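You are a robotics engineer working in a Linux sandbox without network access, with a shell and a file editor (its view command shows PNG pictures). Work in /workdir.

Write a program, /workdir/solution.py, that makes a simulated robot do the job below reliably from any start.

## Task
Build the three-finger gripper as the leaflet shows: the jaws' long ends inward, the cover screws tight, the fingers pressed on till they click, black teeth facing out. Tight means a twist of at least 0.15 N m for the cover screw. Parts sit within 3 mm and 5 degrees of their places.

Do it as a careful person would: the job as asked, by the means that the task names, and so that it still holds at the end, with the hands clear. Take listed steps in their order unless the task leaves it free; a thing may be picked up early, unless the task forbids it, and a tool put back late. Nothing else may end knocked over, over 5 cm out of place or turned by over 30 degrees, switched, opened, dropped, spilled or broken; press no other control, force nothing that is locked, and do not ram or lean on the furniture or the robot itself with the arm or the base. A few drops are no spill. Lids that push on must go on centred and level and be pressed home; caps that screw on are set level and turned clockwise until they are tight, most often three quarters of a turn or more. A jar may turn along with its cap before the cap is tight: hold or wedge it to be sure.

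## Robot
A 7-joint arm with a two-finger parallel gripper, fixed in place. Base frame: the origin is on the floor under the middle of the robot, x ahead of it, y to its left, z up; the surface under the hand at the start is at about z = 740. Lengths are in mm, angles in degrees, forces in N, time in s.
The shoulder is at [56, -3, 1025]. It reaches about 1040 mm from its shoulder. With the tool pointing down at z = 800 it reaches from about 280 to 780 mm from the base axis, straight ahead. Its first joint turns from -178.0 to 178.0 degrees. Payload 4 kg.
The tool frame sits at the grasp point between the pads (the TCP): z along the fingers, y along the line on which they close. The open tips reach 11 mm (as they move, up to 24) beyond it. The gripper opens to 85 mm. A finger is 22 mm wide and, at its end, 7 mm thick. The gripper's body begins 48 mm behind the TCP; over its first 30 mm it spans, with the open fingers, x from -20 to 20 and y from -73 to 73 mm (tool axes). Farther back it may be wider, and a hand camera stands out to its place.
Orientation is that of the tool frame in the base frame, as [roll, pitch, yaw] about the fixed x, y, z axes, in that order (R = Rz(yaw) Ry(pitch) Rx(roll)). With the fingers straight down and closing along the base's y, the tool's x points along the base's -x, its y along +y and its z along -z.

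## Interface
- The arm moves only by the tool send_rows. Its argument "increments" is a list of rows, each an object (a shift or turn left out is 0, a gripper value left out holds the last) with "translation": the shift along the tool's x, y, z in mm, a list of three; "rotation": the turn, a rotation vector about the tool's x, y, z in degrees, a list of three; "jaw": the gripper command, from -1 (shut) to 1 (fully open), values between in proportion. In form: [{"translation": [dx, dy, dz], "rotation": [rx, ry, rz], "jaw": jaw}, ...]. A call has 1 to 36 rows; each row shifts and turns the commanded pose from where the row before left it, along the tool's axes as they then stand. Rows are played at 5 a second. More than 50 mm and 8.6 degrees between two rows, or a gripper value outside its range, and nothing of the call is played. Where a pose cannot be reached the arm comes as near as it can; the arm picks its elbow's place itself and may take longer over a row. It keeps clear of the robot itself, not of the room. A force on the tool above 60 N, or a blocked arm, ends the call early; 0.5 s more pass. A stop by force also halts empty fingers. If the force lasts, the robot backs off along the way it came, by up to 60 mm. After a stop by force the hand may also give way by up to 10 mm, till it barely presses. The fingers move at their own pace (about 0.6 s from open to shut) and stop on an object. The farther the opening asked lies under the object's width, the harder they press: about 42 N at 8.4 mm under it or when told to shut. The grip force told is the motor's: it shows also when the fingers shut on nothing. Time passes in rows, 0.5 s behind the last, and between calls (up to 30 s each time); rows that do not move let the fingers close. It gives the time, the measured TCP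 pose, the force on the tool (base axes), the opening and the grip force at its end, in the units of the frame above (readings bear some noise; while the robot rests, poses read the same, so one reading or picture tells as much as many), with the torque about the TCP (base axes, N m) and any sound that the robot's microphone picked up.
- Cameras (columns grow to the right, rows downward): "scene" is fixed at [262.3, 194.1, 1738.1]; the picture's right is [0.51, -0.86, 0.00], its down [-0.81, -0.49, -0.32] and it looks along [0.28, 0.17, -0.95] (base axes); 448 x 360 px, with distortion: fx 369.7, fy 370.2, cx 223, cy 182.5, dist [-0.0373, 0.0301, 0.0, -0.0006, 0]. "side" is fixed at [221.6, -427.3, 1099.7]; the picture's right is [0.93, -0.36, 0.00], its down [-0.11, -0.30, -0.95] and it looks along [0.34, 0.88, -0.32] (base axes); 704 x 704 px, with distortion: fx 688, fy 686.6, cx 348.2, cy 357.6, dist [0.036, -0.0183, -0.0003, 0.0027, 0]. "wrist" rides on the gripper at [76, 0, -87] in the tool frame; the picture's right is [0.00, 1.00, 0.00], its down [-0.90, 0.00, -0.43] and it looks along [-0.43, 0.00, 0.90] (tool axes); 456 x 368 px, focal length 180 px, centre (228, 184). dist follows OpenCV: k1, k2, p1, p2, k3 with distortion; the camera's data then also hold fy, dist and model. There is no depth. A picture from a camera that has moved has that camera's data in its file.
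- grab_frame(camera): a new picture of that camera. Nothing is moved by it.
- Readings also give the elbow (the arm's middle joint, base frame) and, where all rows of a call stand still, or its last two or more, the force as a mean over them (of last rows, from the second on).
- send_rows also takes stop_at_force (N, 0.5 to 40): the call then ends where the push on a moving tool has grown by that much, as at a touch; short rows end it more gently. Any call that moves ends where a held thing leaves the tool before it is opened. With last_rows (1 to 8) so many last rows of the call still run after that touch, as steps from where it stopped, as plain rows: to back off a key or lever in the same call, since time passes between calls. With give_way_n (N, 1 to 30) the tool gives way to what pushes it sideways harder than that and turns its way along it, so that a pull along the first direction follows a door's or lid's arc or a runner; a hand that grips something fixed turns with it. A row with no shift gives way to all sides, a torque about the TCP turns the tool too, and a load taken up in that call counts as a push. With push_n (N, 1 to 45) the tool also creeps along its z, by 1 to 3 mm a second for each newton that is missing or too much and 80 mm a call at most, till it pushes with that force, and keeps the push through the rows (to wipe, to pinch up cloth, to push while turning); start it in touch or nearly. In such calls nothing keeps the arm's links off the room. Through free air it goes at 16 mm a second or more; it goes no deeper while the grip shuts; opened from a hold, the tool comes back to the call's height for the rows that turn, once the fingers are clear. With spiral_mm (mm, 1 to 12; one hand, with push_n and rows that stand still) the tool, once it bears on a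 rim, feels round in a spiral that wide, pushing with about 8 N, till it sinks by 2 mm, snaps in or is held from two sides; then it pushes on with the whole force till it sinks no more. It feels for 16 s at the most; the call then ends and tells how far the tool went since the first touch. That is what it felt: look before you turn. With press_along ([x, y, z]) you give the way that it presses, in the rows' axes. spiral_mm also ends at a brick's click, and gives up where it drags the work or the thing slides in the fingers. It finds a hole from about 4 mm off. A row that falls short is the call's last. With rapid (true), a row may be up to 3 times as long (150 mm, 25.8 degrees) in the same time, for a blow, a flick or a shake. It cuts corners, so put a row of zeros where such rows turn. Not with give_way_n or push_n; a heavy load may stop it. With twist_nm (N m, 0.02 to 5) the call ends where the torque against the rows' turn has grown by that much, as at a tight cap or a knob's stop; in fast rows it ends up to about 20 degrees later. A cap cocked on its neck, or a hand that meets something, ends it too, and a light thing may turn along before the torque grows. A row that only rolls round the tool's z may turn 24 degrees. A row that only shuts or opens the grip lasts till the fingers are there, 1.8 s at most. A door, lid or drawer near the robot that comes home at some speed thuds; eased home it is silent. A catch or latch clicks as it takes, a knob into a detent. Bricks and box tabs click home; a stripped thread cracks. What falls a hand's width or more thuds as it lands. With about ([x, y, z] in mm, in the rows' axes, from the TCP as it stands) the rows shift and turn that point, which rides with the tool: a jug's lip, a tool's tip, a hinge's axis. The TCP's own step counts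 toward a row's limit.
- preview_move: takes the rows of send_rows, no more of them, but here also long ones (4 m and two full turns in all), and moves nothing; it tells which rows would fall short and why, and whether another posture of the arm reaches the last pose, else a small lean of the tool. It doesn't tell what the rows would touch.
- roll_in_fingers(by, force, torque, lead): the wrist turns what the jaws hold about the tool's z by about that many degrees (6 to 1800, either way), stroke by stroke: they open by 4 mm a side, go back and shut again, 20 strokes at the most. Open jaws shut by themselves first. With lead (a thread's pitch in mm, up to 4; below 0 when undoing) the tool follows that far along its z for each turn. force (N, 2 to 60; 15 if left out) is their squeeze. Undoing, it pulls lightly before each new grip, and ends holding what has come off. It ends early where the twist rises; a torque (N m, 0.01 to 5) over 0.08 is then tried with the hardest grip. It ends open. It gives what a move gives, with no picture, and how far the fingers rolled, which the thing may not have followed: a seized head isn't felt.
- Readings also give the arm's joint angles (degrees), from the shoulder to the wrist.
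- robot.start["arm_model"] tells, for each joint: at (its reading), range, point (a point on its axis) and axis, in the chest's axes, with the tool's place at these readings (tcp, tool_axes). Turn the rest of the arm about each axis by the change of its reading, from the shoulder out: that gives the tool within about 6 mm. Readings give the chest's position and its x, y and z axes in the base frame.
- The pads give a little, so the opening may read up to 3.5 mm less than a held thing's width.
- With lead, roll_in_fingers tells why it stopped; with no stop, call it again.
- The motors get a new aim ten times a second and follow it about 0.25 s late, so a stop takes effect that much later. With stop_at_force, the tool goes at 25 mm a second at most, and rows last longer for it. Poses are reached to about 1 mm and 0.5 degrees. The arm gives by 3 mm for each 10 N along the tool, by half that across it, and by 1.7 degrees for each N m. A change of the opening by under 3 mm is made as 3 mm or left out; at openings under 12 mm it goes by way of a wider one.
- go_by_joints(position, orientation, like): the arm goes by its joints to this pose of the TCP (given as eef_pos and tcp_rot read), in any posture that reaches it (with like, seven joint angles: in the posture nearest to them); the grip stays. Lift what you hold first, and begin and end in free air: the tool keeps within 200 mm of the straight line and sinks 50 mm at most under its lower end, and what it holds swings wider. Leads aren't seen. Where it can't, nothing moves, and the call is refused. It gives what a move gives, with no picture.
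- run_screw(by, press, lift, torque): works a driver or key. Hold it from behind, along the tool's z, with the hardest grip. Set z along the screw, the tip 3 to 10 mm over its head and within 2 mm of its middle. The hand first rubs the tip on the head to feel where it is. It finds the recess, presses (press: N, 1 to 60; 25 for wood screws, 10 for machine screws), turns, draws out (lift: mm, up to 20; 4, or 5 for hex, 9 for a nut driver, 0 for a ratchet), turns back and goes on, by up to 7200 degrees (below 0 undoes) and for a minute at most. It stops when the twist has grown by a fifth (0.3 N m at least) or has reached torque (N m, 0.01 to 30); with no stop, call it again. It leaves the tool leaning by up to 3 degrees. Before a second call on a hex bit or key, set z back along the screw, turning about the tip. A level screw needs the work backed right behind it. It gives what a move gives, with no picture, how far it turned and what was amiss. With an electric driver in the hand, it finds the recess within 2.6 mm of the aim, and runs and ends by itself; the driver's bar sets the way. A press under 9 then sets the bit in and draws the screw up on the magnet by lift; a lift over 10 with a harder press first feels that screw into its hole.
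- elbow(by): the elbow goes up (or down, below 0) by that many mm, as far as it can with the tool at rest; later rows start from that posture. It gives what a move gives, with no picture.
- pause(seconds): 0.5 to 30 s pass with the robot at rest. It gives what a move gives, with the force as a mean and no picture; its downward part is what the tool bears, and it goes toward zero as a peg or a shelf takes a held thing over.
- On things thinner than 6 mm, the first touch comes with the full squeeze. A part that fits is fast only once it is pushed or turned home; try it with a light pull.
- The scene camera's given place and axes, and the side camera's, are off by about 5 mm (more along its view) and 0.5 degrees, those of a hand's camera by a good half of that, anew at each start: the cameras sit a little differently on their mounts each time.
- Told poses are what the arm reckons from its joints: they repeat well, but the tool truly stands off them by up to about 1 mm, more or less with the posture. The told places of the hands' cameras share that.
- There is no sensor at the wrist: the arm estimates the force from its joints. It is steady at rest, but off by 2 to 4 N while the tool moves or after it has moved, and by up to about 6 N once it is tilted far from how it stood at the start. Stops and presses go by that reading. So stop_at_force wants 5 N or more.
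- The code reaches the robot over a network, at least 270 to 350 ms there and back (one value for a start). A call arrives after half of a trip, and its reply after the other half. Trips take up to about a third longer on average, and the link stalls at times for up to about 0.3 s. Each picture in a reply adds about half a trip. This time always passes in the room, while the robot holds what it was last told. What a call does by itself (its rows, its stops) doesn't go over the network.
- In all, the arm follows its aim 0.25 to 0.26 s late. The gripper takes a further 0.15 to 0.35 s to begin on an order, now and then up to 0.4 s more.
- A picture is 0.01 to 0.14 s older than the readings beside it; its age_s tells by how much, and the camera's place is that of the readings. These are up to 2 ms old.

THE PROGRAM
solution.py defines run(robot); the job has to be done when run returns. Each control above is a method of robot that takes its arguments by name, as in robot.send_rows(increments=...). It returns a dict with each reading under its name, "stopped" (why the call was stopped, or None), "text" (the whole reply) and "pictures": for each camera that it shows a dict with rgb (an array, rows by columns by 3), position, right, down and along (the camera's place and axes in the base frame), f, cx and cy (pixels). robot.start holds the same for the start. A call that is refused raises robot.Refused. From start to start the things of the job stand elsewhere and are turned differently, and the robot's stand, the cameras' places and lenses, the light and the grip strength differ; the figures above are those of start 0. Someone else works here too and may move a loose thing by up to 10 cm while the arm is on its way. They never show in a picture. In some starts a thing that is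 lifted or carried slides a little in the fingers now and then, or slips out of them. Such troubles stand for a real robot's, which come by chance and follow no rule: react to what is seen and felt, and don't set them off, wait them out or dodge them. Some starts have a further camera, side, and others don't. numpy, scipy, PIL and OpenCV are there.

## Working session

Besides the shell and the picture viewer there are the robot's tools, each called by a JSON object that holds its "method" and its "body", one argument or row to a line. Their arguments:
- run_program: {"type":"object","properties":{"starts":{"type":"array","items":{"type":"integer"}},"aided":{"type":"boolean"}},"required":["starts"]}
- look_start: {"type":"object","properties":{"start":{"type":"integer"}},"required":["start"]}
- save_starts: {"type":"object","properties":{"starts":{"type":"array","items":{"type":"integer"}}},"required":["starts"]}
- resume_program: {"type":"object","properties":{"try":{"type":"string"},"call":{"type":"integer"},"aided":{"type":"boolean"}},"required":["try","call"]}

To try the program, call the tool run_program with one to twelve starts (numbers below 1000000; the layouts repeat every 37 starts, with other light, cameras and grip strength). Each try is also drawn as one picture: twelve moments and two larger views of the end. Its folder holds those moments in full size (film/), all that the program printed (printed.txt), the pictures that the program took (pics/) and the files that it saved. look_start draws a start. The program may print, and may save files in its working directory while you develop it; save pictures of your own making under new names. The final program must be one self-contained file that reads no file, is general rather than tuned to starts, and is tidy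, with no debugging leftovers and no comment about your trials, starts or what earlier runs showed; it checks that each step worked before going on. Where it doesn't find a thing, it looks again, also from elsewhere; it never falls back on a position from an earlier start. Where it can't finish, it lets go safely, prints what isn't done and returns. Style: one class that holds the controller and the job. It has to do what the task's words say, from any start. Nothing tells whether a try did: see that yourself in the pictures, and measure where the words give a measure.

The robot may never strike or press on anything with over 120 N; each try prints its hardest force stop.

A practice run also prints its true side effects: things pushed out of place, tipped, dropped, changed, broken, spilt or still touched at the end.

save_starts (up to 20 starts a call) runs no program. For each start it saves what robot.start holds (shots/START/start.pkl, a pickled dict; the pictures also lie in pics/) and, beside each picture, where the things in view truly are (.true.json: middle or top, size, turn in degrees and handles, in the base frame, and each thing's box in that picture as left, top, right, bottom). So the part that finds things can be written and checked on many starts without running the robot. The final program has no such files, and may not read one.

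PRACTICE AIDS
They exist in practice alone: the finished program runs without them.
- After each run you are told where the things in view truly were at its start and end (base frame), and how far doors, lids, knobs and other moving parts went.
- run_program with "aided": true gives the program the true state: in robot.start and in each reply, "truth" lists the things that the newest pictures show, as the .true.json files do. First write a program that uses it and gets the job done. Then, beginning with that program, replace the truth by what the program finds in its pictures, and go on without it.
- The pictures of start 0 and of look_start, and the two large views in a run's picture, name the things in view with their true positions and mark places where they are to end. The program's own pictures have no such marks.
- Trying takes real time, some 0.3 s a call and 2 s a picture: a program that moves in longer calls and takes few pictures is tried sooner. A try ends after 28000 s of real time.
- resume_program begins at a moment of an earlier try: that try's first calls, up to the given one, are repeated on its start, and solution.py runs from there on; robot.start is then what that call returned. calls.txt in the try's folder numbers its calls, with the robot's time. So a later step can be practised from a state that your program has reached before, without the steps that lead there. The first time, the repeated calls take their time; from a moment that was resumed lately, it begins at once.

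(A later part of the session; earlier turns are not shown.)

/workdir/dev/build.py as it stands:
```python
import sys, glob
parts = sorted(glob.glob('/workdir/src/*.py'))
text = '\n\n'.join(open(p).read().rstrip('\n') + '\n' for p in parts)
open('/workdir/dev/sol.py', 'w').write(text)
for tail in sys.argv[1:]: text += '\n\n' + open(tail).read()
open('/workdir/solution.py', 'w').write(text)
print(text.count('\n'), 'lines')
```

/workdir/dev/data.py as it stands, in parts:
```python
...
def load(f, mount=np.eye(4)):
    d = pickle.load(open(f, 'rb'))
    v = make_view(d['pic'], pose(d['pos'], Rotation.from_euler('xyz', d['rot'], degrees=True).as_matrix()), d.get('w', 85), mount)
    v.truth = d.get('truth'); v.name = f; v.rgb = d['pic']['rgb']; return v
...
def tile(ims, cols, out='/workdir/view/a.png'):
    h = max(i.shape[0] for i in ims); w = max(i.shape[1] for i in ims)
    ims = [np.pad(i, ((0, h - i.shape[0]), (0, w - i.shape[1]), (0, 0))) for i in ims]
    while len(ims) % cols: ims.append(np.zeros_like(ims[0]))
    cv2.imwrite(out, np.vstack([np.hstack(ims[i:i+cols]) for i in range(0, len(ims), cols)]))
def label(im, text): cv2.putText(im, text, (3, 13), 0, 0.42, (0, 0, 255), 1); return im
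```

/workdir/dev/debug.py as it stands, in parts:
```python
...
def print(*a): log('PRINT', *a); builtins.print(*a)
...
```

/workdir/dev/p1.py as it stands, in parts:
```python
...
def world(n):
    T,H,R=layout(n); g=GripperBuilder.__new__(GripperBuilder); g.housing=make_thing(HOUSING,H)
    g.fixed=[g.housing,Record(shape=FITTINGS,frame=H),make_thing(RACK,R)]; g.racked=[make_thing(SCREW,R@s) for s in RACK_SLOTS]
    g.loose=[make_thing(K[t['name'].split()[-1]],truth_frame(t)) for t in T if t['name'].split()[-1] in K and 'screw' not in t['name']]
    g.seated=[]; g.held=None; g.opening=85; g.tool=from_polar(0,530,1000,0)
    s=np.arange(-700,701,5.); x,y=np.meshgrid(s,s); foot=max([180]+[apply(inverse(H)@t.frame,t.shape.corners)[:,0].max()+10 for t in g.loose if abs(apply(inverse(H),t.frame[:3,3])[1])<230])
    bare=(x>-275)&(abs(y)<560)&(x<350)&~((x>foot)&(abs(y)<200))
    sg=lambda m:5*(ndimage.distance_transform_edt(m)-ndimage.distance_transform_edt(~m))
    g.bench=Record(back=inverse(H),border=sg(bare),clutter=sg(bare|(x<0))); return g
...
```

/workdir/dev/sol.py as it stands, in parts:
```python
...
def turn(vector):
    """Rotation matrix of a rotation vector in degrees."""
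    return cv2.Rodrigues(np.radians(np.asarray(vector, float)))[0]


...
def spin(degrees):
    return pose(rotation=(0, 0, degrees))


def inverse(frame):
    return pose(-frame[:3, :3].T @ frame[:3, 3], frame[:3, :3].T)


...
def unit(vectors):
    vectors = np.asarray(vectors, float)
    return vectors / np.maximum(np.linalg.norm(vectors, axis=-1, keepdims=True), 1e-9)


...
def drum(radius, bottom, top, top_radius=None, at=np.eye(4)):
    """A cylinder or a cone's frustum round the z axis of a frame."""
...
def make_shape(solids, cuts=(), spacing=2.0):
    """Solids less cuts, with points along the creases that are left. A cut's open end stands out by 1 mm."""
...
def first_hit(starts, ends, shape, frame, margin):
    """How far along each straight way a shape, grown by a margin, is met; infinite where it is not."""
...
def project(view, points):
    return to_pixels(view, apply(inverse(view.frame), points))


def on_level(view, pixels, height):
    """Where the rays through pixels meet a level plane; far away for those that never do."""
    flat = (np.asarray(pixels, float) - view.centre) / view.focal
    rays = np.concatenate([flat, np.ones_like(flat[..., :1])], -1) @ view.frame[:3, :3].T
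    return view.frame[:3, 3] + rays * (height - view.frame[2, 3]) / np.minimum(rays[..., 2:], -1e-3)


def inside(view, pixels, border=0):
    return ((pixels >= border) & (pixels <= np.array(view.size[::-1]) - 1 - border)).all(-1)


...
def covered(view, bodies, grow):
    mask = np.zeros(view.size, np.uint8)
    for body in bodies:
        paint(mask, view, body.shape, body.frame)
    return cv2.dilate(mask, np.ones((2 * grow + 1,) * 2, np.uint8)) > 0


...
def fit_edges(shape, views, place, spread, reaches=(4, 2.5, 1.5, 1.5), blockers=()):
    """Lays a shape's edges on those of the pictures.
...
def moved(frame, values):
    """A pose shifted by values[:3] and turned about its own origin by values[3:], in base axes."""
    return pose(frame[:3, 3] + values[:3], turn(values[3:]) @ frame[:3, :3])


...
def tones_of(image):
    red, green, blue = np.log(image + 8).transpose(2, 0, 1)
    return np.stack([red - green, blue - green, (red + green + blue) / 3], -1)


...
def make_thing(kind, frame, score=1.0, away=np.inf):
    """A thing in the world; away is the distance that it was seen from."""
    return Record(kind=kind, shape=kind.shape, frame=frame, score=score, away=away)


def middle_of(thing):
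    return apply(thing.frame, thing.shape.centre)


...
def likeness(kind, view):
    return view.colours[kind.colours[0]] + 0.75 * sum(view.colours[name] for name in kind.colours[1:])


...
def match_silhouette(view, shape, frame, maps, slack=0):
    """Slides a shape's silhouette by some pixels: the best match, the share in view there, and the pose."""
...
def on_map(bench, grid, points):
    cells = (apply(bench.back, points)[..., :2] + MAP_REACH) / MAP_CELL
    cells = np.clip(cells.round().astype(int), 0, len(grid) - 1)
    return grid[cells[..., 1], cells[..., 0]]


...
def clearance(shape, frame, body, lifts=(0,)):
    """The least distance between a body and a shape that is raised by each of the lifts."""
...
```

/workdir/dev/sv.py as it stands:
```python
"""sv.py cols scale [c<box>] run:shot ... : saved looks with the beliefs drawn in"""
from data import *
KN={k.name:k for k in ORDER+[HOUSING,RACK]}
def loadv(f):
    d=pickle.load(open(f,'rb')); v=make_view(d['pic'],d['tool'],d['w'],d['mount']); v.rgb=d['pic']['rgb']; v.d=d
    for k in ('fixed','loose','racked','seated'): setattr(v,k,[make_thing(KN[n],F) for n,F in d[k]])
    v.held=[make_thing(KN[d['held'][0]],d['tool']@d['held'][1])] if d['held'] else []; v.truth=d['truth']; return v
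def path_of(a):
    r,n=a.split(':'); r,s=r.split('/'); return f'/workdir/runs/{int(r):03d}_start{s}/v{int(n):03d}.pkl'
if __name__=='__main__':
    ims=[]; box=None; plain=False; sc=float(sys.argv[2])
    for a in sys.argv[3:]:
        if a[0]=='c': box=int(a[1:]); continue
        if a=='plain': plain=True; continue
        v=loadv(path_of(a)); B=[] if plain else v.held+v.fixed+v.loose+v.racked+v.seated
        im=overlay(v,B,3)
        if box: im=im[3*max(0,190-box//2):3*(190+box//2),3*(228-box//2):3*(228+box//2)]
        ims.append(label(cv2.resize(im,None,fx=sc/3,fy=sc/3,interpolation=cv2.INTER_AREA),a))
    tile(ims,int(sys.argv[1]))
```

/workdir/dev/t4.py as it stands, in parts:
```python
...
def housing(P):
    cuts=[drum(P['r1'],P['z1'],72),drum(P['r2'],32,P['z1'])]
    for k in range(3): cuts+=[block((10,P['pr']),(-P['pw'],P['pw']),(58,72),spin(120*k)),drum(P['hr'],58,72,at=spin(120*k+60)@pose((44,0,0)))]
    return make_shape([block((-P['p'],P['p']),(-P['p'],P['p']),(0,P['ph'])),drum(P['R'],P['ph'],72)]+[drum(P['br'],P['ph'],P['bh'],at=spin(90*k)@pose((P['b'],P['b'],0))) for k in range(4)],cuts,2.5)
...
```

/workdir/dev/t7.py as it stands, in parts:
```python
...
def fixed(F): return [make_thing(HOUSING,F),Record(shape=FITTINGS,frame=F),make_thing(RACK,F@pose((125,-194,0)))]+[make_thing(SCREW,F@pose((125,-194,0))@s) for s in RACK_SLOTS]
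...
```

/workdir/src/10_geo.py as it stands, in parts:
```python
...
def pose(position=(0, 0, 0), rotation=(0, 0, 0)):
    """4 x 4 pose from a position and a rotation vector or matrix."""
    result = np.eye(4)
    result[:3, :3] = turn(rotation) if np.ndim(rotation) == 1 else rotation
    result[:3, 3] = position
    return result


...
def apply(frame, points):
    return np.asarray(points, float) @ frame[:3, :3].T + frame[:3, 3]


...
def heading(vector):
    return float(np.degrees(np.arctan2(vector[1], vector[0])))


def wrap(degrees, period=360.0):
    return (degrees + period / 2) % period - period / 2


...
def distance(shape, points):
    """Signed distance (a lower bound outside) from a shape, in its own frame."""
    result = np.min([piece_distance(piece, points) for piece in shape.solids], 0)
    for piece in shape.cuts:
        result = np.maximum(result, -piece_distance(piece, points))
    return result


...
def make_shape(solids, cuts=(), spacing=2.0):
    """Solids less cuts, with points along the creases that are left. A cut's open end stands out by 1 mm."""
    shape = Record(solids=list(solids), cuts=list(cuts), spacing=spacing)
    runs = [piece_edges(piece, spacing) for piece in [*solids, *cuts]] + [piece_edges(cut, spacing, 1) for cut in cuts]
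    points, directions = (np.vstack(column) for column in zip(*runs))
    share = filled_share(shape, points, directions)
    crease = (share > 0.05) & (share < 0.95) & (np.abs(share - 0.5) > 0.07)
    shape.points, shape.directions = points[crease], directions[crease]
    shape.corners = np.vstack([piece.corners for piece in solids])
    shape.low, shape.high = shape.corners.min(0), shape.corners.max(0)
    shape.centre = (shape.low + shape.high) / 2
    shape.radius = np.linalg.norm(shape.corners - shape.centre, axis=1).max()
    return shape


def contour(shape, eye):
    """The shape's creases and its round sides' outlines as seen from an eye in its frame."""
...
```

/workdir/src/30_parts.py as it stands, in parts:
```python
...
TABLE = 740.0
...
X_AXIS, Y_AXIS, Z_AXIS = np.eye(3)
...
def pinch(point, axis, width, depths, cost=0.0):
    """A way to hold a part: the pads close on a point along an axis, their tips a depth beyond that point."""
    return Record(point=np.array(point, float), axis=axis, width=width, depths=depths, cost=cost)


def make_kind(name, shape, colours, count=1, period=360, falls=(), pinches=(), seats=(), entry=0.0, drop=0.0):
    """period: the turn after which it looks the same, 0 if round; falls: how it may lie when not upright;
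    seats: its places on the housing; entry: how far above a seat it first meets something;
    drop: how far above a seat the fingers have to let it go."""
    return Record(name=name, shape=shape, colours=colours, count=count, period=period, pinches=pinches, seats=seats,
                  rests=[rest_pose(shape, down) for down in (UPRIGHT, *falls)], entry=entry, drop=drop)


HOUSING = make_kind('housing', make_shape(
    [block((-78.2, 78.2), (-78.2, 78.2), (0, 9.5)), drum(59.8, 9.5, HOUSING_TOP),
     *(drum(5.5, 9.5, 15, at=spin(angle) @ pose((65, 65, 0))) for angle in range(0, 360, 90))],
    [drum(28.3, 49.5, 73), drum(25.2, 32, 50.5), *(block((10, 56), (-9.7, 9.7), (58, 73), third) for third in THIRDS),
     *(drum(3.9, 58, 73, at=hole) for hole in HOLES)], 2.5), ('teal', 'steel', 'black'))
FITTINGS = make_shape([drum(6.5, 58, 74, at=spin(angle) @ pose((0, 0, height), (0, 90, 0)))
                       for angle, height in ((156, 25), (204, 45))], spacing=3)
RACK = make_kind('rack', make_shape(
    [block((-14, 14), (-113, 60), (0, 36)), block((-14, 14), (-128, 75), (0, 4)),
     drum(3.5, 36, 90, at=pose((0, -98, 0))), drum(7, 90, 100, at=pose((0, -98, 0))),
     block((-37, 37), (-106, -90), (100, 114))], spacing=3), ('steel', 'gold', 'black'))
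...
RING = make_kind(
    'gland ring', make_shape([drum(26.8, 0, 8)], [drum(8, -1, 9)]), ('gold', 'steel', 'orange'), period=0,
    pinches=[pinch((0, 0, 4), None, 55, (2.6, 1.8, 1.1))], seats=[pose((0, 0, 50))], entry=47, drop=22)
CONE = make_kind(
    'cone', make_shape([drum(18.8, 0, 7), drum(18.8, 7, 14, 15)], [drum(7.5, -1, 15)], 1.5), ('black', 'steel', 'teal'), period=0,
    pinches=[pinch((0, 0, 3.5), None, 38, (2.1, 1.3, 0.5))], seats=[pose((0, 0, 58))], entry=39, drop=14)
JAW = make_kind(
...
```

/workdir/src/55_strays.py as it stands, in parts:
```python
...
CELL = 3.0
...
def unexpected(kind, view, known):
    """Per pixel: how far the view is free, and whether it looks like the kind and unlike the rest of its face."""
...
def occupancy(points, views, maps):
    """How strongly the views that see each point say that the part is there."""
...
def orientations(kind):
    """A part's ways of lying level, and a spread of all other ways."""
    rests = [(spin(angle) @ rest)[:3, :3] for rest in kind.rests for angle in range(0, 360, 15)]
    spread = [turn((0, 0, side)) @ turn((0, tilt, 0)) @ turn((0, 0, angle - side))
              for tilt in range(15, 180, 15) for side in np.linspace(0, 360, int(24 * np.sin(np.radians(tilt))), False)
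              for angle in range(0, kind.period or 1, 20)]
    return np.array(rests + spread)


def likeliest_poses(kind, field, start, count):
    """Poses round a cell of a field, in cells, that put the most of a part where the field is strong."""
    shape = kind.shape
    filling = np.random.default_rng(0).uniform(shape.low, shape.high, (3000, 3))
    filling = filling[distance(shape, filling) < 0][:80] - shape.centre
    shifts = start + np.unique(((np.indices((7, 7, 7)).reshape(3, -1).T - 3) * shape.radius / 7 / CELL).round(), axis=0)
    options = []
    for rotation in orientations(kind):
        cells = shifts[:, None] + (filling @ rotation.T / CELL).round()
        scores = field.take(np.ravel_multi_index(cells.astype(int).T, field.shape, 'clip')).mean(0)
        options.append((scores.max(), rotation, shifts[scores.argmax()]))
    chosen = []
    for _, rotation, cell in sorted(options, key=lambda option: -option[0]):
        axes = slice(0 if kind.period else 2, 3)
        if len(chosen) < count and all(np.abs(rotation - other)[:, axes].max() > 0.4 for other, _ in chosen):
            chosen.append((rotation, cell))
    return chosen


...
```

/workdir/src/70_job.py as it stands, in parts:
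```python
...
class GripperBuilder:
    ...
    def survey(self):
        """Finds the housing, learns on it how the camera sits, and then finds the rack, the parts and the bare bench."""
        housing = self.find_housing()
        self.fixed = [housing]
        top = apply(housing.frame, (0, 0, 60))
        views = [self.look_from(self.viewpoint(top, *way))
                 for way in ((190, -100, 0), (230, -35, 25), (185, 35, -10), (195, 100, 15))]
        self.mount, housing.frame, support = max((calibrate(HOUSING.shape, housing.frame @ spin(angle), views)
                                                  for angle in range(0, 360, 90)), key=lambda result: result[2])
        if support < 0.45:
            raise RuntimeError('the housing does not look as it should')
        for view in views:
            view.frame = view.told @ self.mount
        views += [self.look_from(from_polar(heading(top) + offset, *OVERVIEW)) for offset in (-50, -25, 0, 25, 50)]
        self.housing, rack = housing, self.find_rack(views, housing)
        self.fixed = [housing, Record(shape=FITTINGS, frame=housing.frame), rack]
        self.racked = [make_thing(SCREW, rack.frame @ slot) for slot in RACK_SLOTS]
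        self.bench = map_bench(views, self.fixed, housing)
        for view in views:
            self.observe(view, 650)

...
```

```bash
cd /workdir && python3 - <<'EOF'
s=open('src/55_strays.py').read(); i=s.index('def likeliest_poses(')
s=s[:i]+'''def best_cell(shape, rotation, field, cells):
    """At which of some cells of a field the middle of a turned shape puts the most of it where the field is strong."""
    filling = cells[:, None] + ((shape.filling - shape.centre) @ rotation.T / CELL).round()
    return cells[field.take(np.ravel_multi_index(filling.astype(int).T, field.shape, 'clip')).mean(0).argmax()]


def trace_of(kind, views, maps, bench, near):
    """Where round a place the views agree most on something unexpected: the field, its corner and that cell."""
    corner, size = np.array([near[0] - 150, near[1] - 150, TABLE - CELL]), (101, 101, 48)
    points = corner + CELL * np.indices(size).reshape(3, -1).T
    field = (occupancy(points, views, maps) * (on_map(bench, bench.border, points) > 0)).reshape(size)
    smooth = ndimage.gaussian_filter(field, 0.3 * kind.shape.radius / CELL, mode='constant')
    cell = np.array(np.unravel_index(smooth.argmax(), size))
    return Record(field=field, corner=corner, cell=cell, point=corner + CELL * cell, strength=smooth.max())


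def fit_stray(kind, views, maps, known, trace):
    """The likeliest pose of a part at a trace, whatever it rests on and however it leans."""
    def match(frame):
        fits = np.array([match_silhouette(view, shape, frame, layer)[:2] for view, layer in zip(views, layers)])
        return fits[:, 0] @ fits[:, 1] / max(fits[:, 1].sum(), 0.5)

    def refine(frame):
        def place(values, _):
            return moved(frame @ pose(shape.centre), values) @ pose(-shape.centre)

        fit = fit_edges(shape, views, place, (3, 3, 3, 10, 10, 10), (5, 4, 3, 2, 1.5, 1.5), known)
        thing = make_thing(kind, place(fit.values, 0), fit.support, 0)
        thing.support, thing.match = fit.support, match(thing.frame)
        points = apply(thing.frame, shape.points)
        thing.sunk = -min(points[:, 2].min() - TABLE, *(clearance(shape, thing.frame, body) for body in known))
        return thing

    shape, layers = kind.shape, []
    for view, (depth, sign) in zip(views, maps):
        free = (depth > np.linalg.norm(trace.point - view.frame[:3, 3]) - 0.3 * shape.radius).astype(np.float32)
        layers.append((free, free * sign, free * sign))
    cells = trace.cell + np.unique(((np.indices((7, 7, 7)).reshape(3, -1).T - 3) * shape.radius / 7 / CELL).round(), axis=0)
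    starts, axes = [], slice(0 if kind.period else 2, 3)
    for rotations, count in zip(orientations(kind), (8, 16)):
        frames = [pose(trace.corner + CELL * best_cell(shape, rotation, trace.field, cells), rotation) @ pose(-shape.centre)
                  for rotation in rotations]
        for frame in sorted(frames, key=match, reverse=True):
            if len(starts) < count and all(np.abs(frame - other)[:3, axes].max() > 0.3 for other in starts):
                starts.append(frame)
    return list(map(refine, starts))
'''
s=s.replace("    return np.array(rests + spread)\n","    return rests, spread\n").replace("for rest in kind.rests for angle in range(0, 360, 15)]","for rest in kind.rests for angle in range(0, 360, 15)]")
open('src/55_strays.py','w').write(s)
def sub(path, old, new, count=1):
    s=open(path).read(); assert s.count(old)>=1, (path, old); open(path,'w').write(s.replace(old,new,count))
sub('src/10_geo.py','''    return shape


def contour''','''    filling = np.random.default_rng(0).uniform(shape.low, shape.high, (600, 3))
    shape.filling = filling[distance(shape, filling) < 0][:80]
    return shape


def contour''')
sub('src/30_parts.py',"('black', 'steel', 'teal'), period=0,\n    pinches=[pinch((0, 0, 3.5)","('black', 'steel', 'teal'), period=0,\n    falls=[(1, 0, 0), (0, 0, 1)], pinches=[pinch((0, 0, 3.5)")
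EOF
python3 dev/build.py; cd dev; cat > s2.py <<'EOF'
from sv import *
import time
from multiprocessing import Pool
CASES=[(r.rsplit('/',1)[0],i,c) for r in sorted(glob.glob('/workdir/runs/022_*/cases.dat')) for i,c in enumerate(pickle.load(open(r,'rb')))]
def setup(case,nums=range(4,9)):
    run,i,c=case; V=[loadv(f'{run}/v{c["first"]+n:03d}.pkl') for n in nums]; v=loadv(f'{run}/v{c["first"]:03d}.pkl')
    bench=Record(**pickle.load(open(f'{run}/bench.dat','rb')))
    known=v.fixed+[Record(shape=FITTINGS,frame=v.fixed[0].frame)]+v.seated+v.racked+v.loose
    return KN[c['kind']],V,known,bench,c['truth'],v
def tilt(f): return np.degrees(np.arccos(np.clip(f[2,2],-1,1)))
def good(x,t):
    k=x.kind; dt=abs(tilt(x.frame)-t['tilt'])
    if k is RING: dt=min(dt,abs(180-tilt(x.frame)-t['tilt']))
    dy=abs(wrap(heading(x.frame[:3,0])-t['yaw'],k.period)) if k.period and abs(x.frame[2,0])<0.8 else 0
    return np.linalg.norm(middle_of(x)-t['centre'])<2.8 and dt<7 and dy<10
def name(case): return f"{case[0].split('start')[1]}/{case[1]} {case[2]['kind'][:4]}"
def job(n):
    case=CASES[n]; kind,V,known,bench,t,v=setup(case); t0=time.time()
    maps=[unexpected(kind,w,known) for w in V]; tr=trace_of(kind,V,maps,bench,np.array(t['centre']))
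    F=fit_stray(kind,V,maps,known,tr)
    return dict(n=n,name=name(case),t=t,off=np.linalg.norm(tr.point-t['centre']),strength=tr.strength,time=time.time()-t0,F=[dict(frame=x.frame,support=x.support,match=x.match,sunk=x.sunk,good=good(x,t)) for x in F])
if __name__=='__main__':
    R=Pool(2).map(job,eval(sys.argv[1]) if len(sys.argv)>1 else range(len(CASES)),1); pickle.dump(R,open('s2.pkl','wb'))
EOF
cat > s3.py <<'EOF'
import pickle,numpy as np,sys
R=pickle.load(open('s2.pkl','rb'))
for nm,f in (('sup',lambda x:x['support']),('avg',lambda x:(x['support']+x['match'])/2),('avg-sunk',lambda x:(x['support']+x['match'])/2-0.03*max(0,x['sunk']-1.5))):
    print(nm,sum(max(r['F'],key=f)['good'] for r in R),'of',len(R),'any',sum(any(x['good'] for x in r['F']) for r in R))
print('time',np.mean([r['time'] for r in R]),max(r['time'] for r in R))
print('good scores',np.sort([f(max(r['F'],key=f)) for r in R if max(r['F'],key=f)['good']]).round(2)[::5])
for r in R:
    b=max(r['F'],key=f)
    if not b['good']:
        g=[x for x in r['F'] if x['good']]; g=max(g,key=f) if g else None
        print(r['n'],r['name'],r['t']['centre'],'t',r['t']['tilt'],'off %.0f str %.2f'%(r['off'],r['strength']),'best s%.2f m%.2f k%.1f t%.0f'%(b['support'],b['match'],b['sunk'],np.degrees(np.arccos(np.clip(b['frame'][2,2],-1,1)))),g and 'true s%.2f m%.2f k%.1f'%(g['support'],g['match'],g['sunk']))
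EOF
OMP_NUM_THREADS=1 timeout 570 python3 s2.py "range(0,99,2)" && python3 s3.py
```

```text
1462 linesmultiprocessing.pool.RemoteTraceback: 
"""
Traceback (most recent call last):
  File "/workdir/dev/s2.py", line 18, in job
    case=CASES[n]; kind,V,known,bench,t,v=setup(case); t0=time.time()
         ~~~~~^^^
IndexError: list index out of range
"""

The above exception was the direct cause of the following exception:

Traceback (most recent call last):
  File "/workdir/dev/s2.py", line 23, in <module>
    R=Pool(2).map(job,eval(sys.argv[1]) if len(sys.argv)>1 else range(len(CASES)),1); pickle.dump(R,open('s2.pkl','wb'))
IndexError: list index out of range
```

```bash
cd /workdir/dev && OMP_NUM_THREADS=1 timeout 575 python3 s2.py "range(0,len(CASES),2)" && python3 s3.py
```

```text
sup 30 of 48 any 33
avg 31 of 48 any 33
avg-sunk 31 of 48 any 33
time 13.86574512720108 24.70238757133484
good scores [0.49 0.67 0.73 0.75 0.78 0.82 0.87]
6 11/0 scre [671.0, 270.0, 745.0] t 77 off 115 str 0.65 best s0.30 m0.64 k2.0 t78 None
18 13/6 cove [669.0, 339.0, 750.0] t 0 off 30 str 0.75 best s0.76 m0.89 k-0.3 t0 None
28 16/3 jaw [290.0, 349.0, 749.0] t 90 off 141 str 0.70 best s0.18 m0.81 k-5.0 t138 None
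30 16/5 jaw [565.0, 240.0, 829.0] t 0 off 118 str 0.71 best s0.33 m0.66 k-5.0 t132 None
32 16/7 scre [624.0, 300.0, 809.0] t 0 off 69 str 0.62 best s0.16 m0.44 k1.6 t60 None
38 17/0 scre [665.0, 159.0, 745.0] t 76 off 6 str 0.66 best s0.60 m0.67 k-0.6 t83 true s0.59 m0.68 k-0.7
40 17/2 scre [614.0, 159.0, 829.0] t 0 off 142 str 0.62 best s0.16 m0.44 k-5.0 t79 None
44 19/0 pist [719.0, 315.0, 757.0] t 109 off 123 str 0.63 best s0.08 m0.75 k-5.0 t167 None
46 19/2 cone [546.0, 210.0, 819.0] t 0 off 169 str 0.52 best s0.21 m0.49 k-4.3 t47 None
50 19/6 cove [493.0, 305.0, 757.0] t 7 off 20 str 0.75 best s0.68 m0.90 k2.0 t7 None
52 19/8 scre [578.0, 109.0, 745.0] t 77 off 8 str 0.81 best s0.34 m0.63 k1.4 t65 true s0.36 m0.61 k1.8
58 3/2 jaw [525.0, 115.0, 830.0] t 106 off 7 str 0.51 best s0.56 m0.59 k3.5 t93 None
60 3/4 cove [491.0, 196.0, 758.0] t 7 off 20 str 0.74 best s0.80 m0.89 k2.9 t7 None
68 31/1 jaw [695.0, 152.0, 752.0] t 133 off 132 str 0.77 best s0.13 m0.77 k-5.0 t13 None
70 31/3 cove [601.0, 318.0, 756.0] t 6 off 21 str 0.74 best s0.50 m0.89 k-0.0 t6 None
82 4/5 fing [451.0, -86.0, 750.0] t 93 off 99 str 0.40 best s0.45 m0.60 k0.1 t92 None
86 7/3 cove [527.0, 288.0, 786.0] t 40 off 12 str 0.73 best s0.68 m0.85 k1.4 t40 None
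```

```bash
cd /workdir/dev && sed -i "s/dy=abs(wrap(heading(x.frame\[:3,0\])-t\['yaw'\],k.period))/dy=abs(wrap(heading(x.frame[:3,0])-t['yaw']+30*(k is COVER),k.period))/" s2.py && cat > s4.py <<'EOF'
from s2 import *
ims=[]
for n in eval(sys.argv[1]):
    kind,V,known,bench,t,v=setup(CASES[n],eval(sys.argv[2]) if len(sys.argv)>2 else range(4,9))
    maps=[unexpected(kind,w,known) for w in V]; tr=trace_of(kind,V,maps,bench,np.array(t['centre']))
    print(n,name(CASES[n]),t['centre'],tr.point,tr.strength,apply(inverse(v.fixed[0].frame),tr.point))
    for w,(d,s) in list(zip(V,maps))[::2]:
        im=(w.rgb[:,:,::-1]*0.6).astype(np.uint8); im[...,2]=np.maximum(im[...,2],(s*255).astype(np.uint8))
        for p,c in ((t['centre'],(0,255,0)),(tr.point,(255,255,0))): cv2.circle(im,tuple(project(w,np.array(p,float)).astype(int)),9,c,1)
        ims.append(label(im,name(CASES[n])))
tile(ims,3)
EOF
python3 s4.py "[6,28,30,44]"
```

```text
6 11/0 scre [671.0, 270.0, 745.0] [668. 156. 758.] 0.6529935582086549 [  93.62 -144.79   18.01]
28 16/3 jaw [290.0, 349.0, 749.0] [200. 406. 842.] 0.7045201374641284 [-374.99  105.54  101.96]
30 16/5 jaw [565.0, 240.0, 829.0] [589. 147. 761.] 0.709713328613802 [  14.19 -153.19   20.93]
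44 19/0 pist [719.0, 315.0, 757.0] [794. 315. 854.] 0.6279713114408374 [219.58 113.61 114.02]
```

View /workdir/view/a.png

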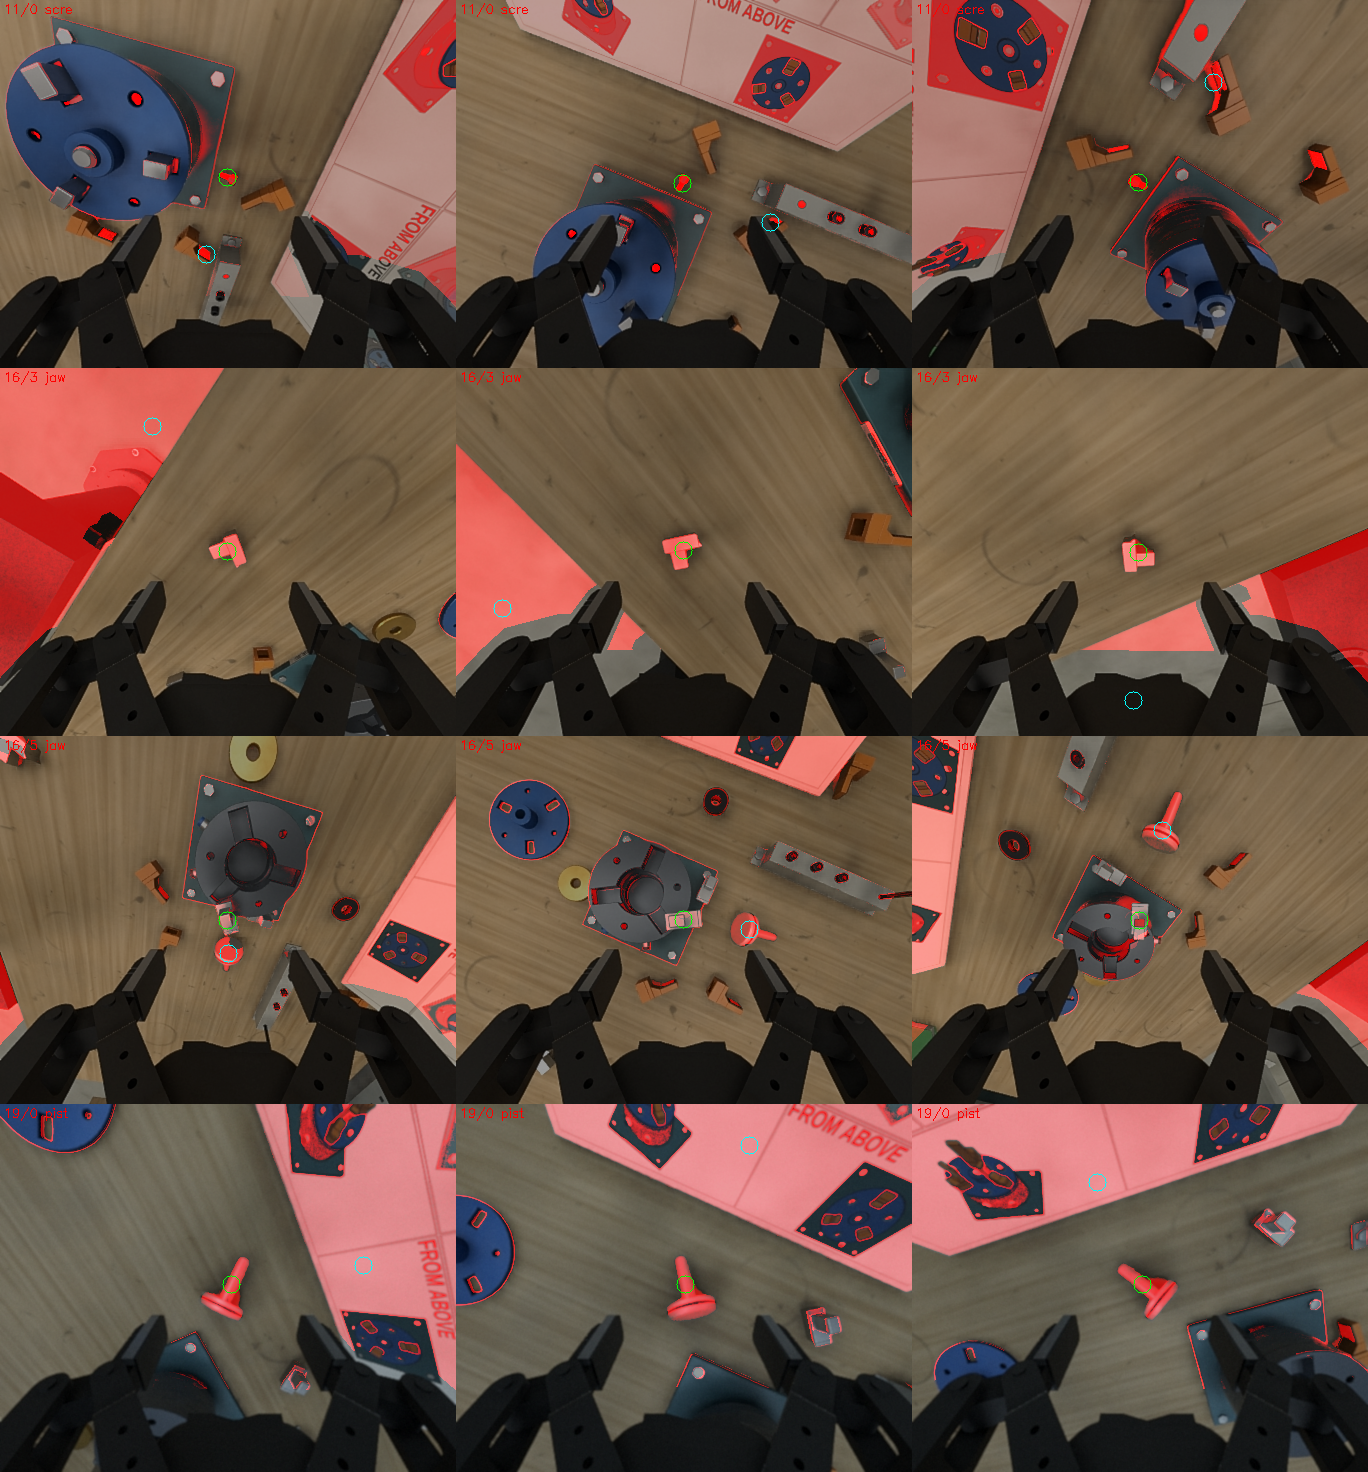

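```bash
cd /workdir && cat > src/55_strays.py <<'EOF'
# ---------------------------------------------------------------- finding a part that fell on or against something

CELL = 3.0


def unexpected(kind, view, known, bench):
    """Per pixel: how far off the known world is, and whether it looks like the kind and unlike the rest of its face.

    The distance is zero where a pixel tells nothing: on the hand, beyond the bench, on a part of the kind's colour.
    """
    eye = view.frame[:3, 3]
    ends = on_level(view, np.indices(view.size)[::-1].reshape(2, -1).T, TABLE)
    depth, faces = np.linalg.norm(ends - eye, axis=1), np.zeros(len(ends), int)
    telling = on_map(bench, bench.border, ends) > 0
    for number, body in enumerate(known, 1):
        run = first_hit(eye, ends, body.shape, body.frame, 0)
        met = np.flatnonzero(run < depth)
        points = eye + run[met, None] * unit(ends[met] - eye)
        level = distance(body.shape, apply(inverse(body.frame), points + 3 * Z_AXIS)) > 1
        depth[met], faces[met] = run[met], 100 * number + 2 * ((points[:, 2] - TABLE + 2) // 8) + level
        telling[met] = not (body.kind.seats and kind.colours[0] in body.kind.colours)
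    telling &= ~covered(view, [view.hand], 2).ravel()
    tones, strange = tones_of(view.image).reshape(-1, 3), np.zeros(len(ends), np.float32)
    for face in np.unique(faces[telling]):
        mask = telling & (faces == face)
        strange[mask] = 1 - np.exp(-0.5 * (((tones[mask] - np.median(tones[mask], 0)) / (0.1, 0.12, 0.3)) ** 2).sum(1))
    sign = strange.reshape(view.size) * likeness(kind, view) * (1 - view.colours['wood'])
    return (depth * telling).reshape(view.size), cv2.morphologyEx(sign, cv2.MORPH_OPEN, np.ones((3, 3)))


def gather(kind, views, known, bench, near, reach):
    """On a grid round a place: how strongly the views that see each cell say that the part is there."""
    maps = [unexpected(kind, view, known, bench) for view in views]
    corner, size = np.array([near[0] - reach, near[1] - reach, TABLE - CELL]), (int(2 * reach / CELL) + 1,) * 2 + (48,)
    points = corner + CELL * np.indices(size).reshape(3, -1).T
    total, count = 0, 1.0
    for view, (depth, sign) in zip(views, maps):
        pixels = project(view, points)
        column, row = np.clip(pixels.round().astype(int), 0, np.array(view.size[::-1]) - 1).T
        seen = inside(view, pixels) & (np.linalg.norm(points - view.frame[:3, 3], axis=1) < depth[row, column])
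        total, count = total + seen * sign[row, column], count + seen
    return Record(kind=kind, views=views, known=known, maps=maps, corner=corner, field=(total / count).reshape(size))


def traces(clues):
    """The places that may be a part's middle, the likeliest first."""
    radius = clues.kind.shape.radius
    smooth = ndimage.gaussian_filter(clues.field, 0.3 * radius / CELL, mode='constant')
    peaks = np.argwhere((smooth == ndimage.maximum_filter(smooth, int(2 * radius / CELL))) & (smooth > 0.12))
    return [clues.corner + CELL * cell for cell in sorted(peaks, key=lambda cell: -smooth[tuple(cell)])]


def orientations(kind):
    """A part's ways of lying level, and a spread of all other ways."""
    rests = [(spin(angle) @ rest)[:3, :3] for rest in kind.rests for angle in range(0, 360, 15)]
    spread = [turn((0, 0, side)) @ turn((0, tilt, 0)) @ turn((0, 0, angle - side))
              for tilt in range(15, 180, 15) for side in np.linspace(0, 360, int(24 * np.sin(np.radians(tilt))), False)
              for angle in range(0, kind.period or 1, 20)]
    return rests, spread


def best_filling(clues, rotation, near):
    """The pose near a point that puts the most of a turned part where the clues are strong."""
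    shape = clues.kind.shape
    middles = near + (np.indices((7, 7, 7)).reshape(3, -1).T - 3) * shape.radius / 7
    cells = (middles[:, None] + (shape.filling - shape.centre) @ rotation.T - clues.corner) / CELL + 0.5
    scores = clues.field.take(np.ravel_multi_index(cells.astype(int).T, clues.field.shape, 'clip')).mean(0)
    return pose(middles[scores.argmax()], rotation) @ pose(-shape.centre)


def fit_stray(clues, near):
    """The likeliest pose of a part near a point, whatever it rests on and however it leans."""
    def match(frame):
        fits = np.array([match_silhouette(view, shape, frame, maps)[:2] for view, maps in zip(clues.views, layers)])
        return fits[:, 0] @ fits[:, 1] / max(fits[:, 1].sum(), 0.5)

    def refine(frame):
        def place(values, _):
            return moved(frame @ pose(shape.centre), values) @ pose(-shape.centre)

        fit = fit_edges(shape, clues.views, place, (3, 3, 3, 10, 10, 10), (5, 4, 3, 2, 1.5, 1.5), clues.known)
        thing = make_thing(kind, place(fit.values, 0), fit.support, 0)
        thing.support, thing.match = fit.support, match(thing.frame)
        points = apply(thing.frame, shape.points)
        thing.sunk = -min(points[:, 2].min() - TABLE, *(clearance(shape, thing.frame, body) for body in clues.known))
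        return thing

    kind, shape, layers = clues.kind, clues.kind.shape, []
    for view, (depth, sign) in zip(clues.views, clues.maps):
        free = (depth > np.linalg.norm(near - view.frame[:3, 3]) - 0.3 * shape.radius).astype(np.float32)
        layers.append((free, free * sign, free * sign))
    starts, axes = [], slice(0 if kind.period else 2, 3)
    for rotations, count in zip(orientations(kind), (8, 16)):
        for frame in sorted((best_filling(clues, rotation, near) for rotation in rotations), key=match, reverse=True):
            if len(starts) < count and all(np.abs(frame - other)[:3, axes].max() > 0.3 for other in starts):
                starts.append(frame)
    return list(map(refine, starts))
EOF
python3 - <<'EOF'
def sub(path, old, new, count=1):
    s=open(path).read(); assert s.count(old)>=1, (path, old); open(path,'w').write(s.replace(old,new,count))
sub('/workdir/src/30_parts.py','''FITTINGS = make_shape([drum(6.5, 58, 74, at=spin(angle) @ pose((0, 0, height), (0, 90, 0)))
                       for angle, height in ((156, 25), (204, 45))], spacing=3)''','''FITTINGS = make_kind('air fittings', make_shape(
    [drum(6.5, 58, 74, at=spin(angle) @ pose((0, 0, height), (0, 90, 0))) for angle, height in ((156, 25), (204, 45))],
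    spacing=3), ('steel',))''')
sub('/workdir/src/70_job.py','Record(shape=FITTINGS, frame=housing.frame)','make_thing(FITTINGS, housing.frame)')
sub('/workdir/dev/s2.py','Record(shape=FITTINGS,frame=v.fixed[0].frame)','make_thing(FITTINGS,v.fixed[0].frame)')
sub('/workdir/dev/p1.py','Record(shape=FITTINGS,frame=H)','make_thing(FITTINGS,H)')
sub('/workdir/dev/sv.py','[HOUSING,RACK]','[HOUSING,RACK,FITTINGS]')
sub('/workdir/dev/s2.py','''    maps=[unexpected(kind,w,known) for w in V]; tr=trace_of(kind,V,maps,bench,np.array(t['centre']))
    F=fit_stray(kind,V,maps,known,tr)
    return dict(n=n,name=name(case),t=t,off=np.linalg.norm(tr.point-t['centre']),strength=tr.strength,''','''    c=np.array(t['centre']); H=v.fixed[0].frame[:3,3]; rank=None
    if np.abs(c-H)[:2].max()<140:
        P=traces(gather(kind,setup(case,range(4))[1],known,bench,H,150)); rank=([i for i,p in enumerate(P) if np.linalg.norm(p-c)<kind.shape.radius]+[99])[0]
    clues=gather(kind,V,known,bench,c,30+kind.shape.radius); P=traces(clues) or [c+99]; p=min(P,key=lambda p:np.linalg.norm(p-c))
    F=fit_stray(clues,p)
    return dict(n=n,name=name(case),t=t,off=np.linalg.norm(p-c),strength=-1 if rank is None else rank,''')
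sub('/workdir/dev/s3.py',"print('time'","print('ranks',[(r['n'],r['strength']) for r in R if r['strength']>0],'first',sum(r['strength']==0 for r in R))\nprint('time'")
EOF
python3 dev/build.py; cd dev; OMP_NUM_THREADS=1 python3 s2.py && python3 s3.py
```

```text
1464 lines
Still running in the background as job /tmp/bash_jobs.1000/8625be1e6602 (pid 5941).
```

```bash
cat /tmp/bash_jobs.1000/8625be1e6602/stdout | tail -130; cat /tmp/bash_jobs.1000/8625be1e6602/stderr | tail
```

```text
1464 lines
sup 84 of 96 any 89
avg 84 of 96 any 89
avg-sunk 88 of 96 any 89
ranks [(15, 99), (21, 99), (29, 1), (30, 99), (32, 2), (33, 1), (34, 1), (49, 1), (51, 99), (53, 1), (63, 2), (73, 2), (78, 99), (79, 1)] first 61
time 15.560484732190767 24.552133798599243
good scores [0.31 0.53 0.59 0.62 0.65 0.66 0.69 0.72 0.73 0.74 0.75 0.77 0.78 0.8
 0.81 0.83 0.85 0.86]
15 13/3 jaw [623.0, 202.0, 794.0] t 75 off 19 str 99.00 best s0.31 m0.29 k-0.0 t97 None
17 13/5 jaw [636.0, 195.0, 799.0] t 114 off 28 str 0.00 best s0.26 m0.28 k4.9 t115 None
21 13/9 scre [611.0, 192.0, 783.0] t 23 off 29 str 99.00 best s0.36 m0.44 k1.1 t86 None
30 16/5 jaw [565.0, 240.0, 829.0] t 0 off 42 str 99.00 best s0.24 m0.16 k0.9 t105 None
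32 16/7 scre [624.0, 300.0, 809.0] t 0 off 6 str 2.00 best s0.52 m0.40 k1.6 t21 None
38 17/0 scre [665.0, 159.0, 745.0] t 76 off 5 str 0.00 best s0.60 m0.70 k-0.7 t83 true s0.58 m0.71 k0.3
51 19/7 scre [590.0, 204.0, 783.0] t 180 off 32 str 99.00 best s0.31 m0.49 k-0.5 t139 None
58 3/2 jaw [525.0, 115.0, 830.0] t 106 off 7 str 0.00 best s0.56 m0.58 k3.6 t92 None
```

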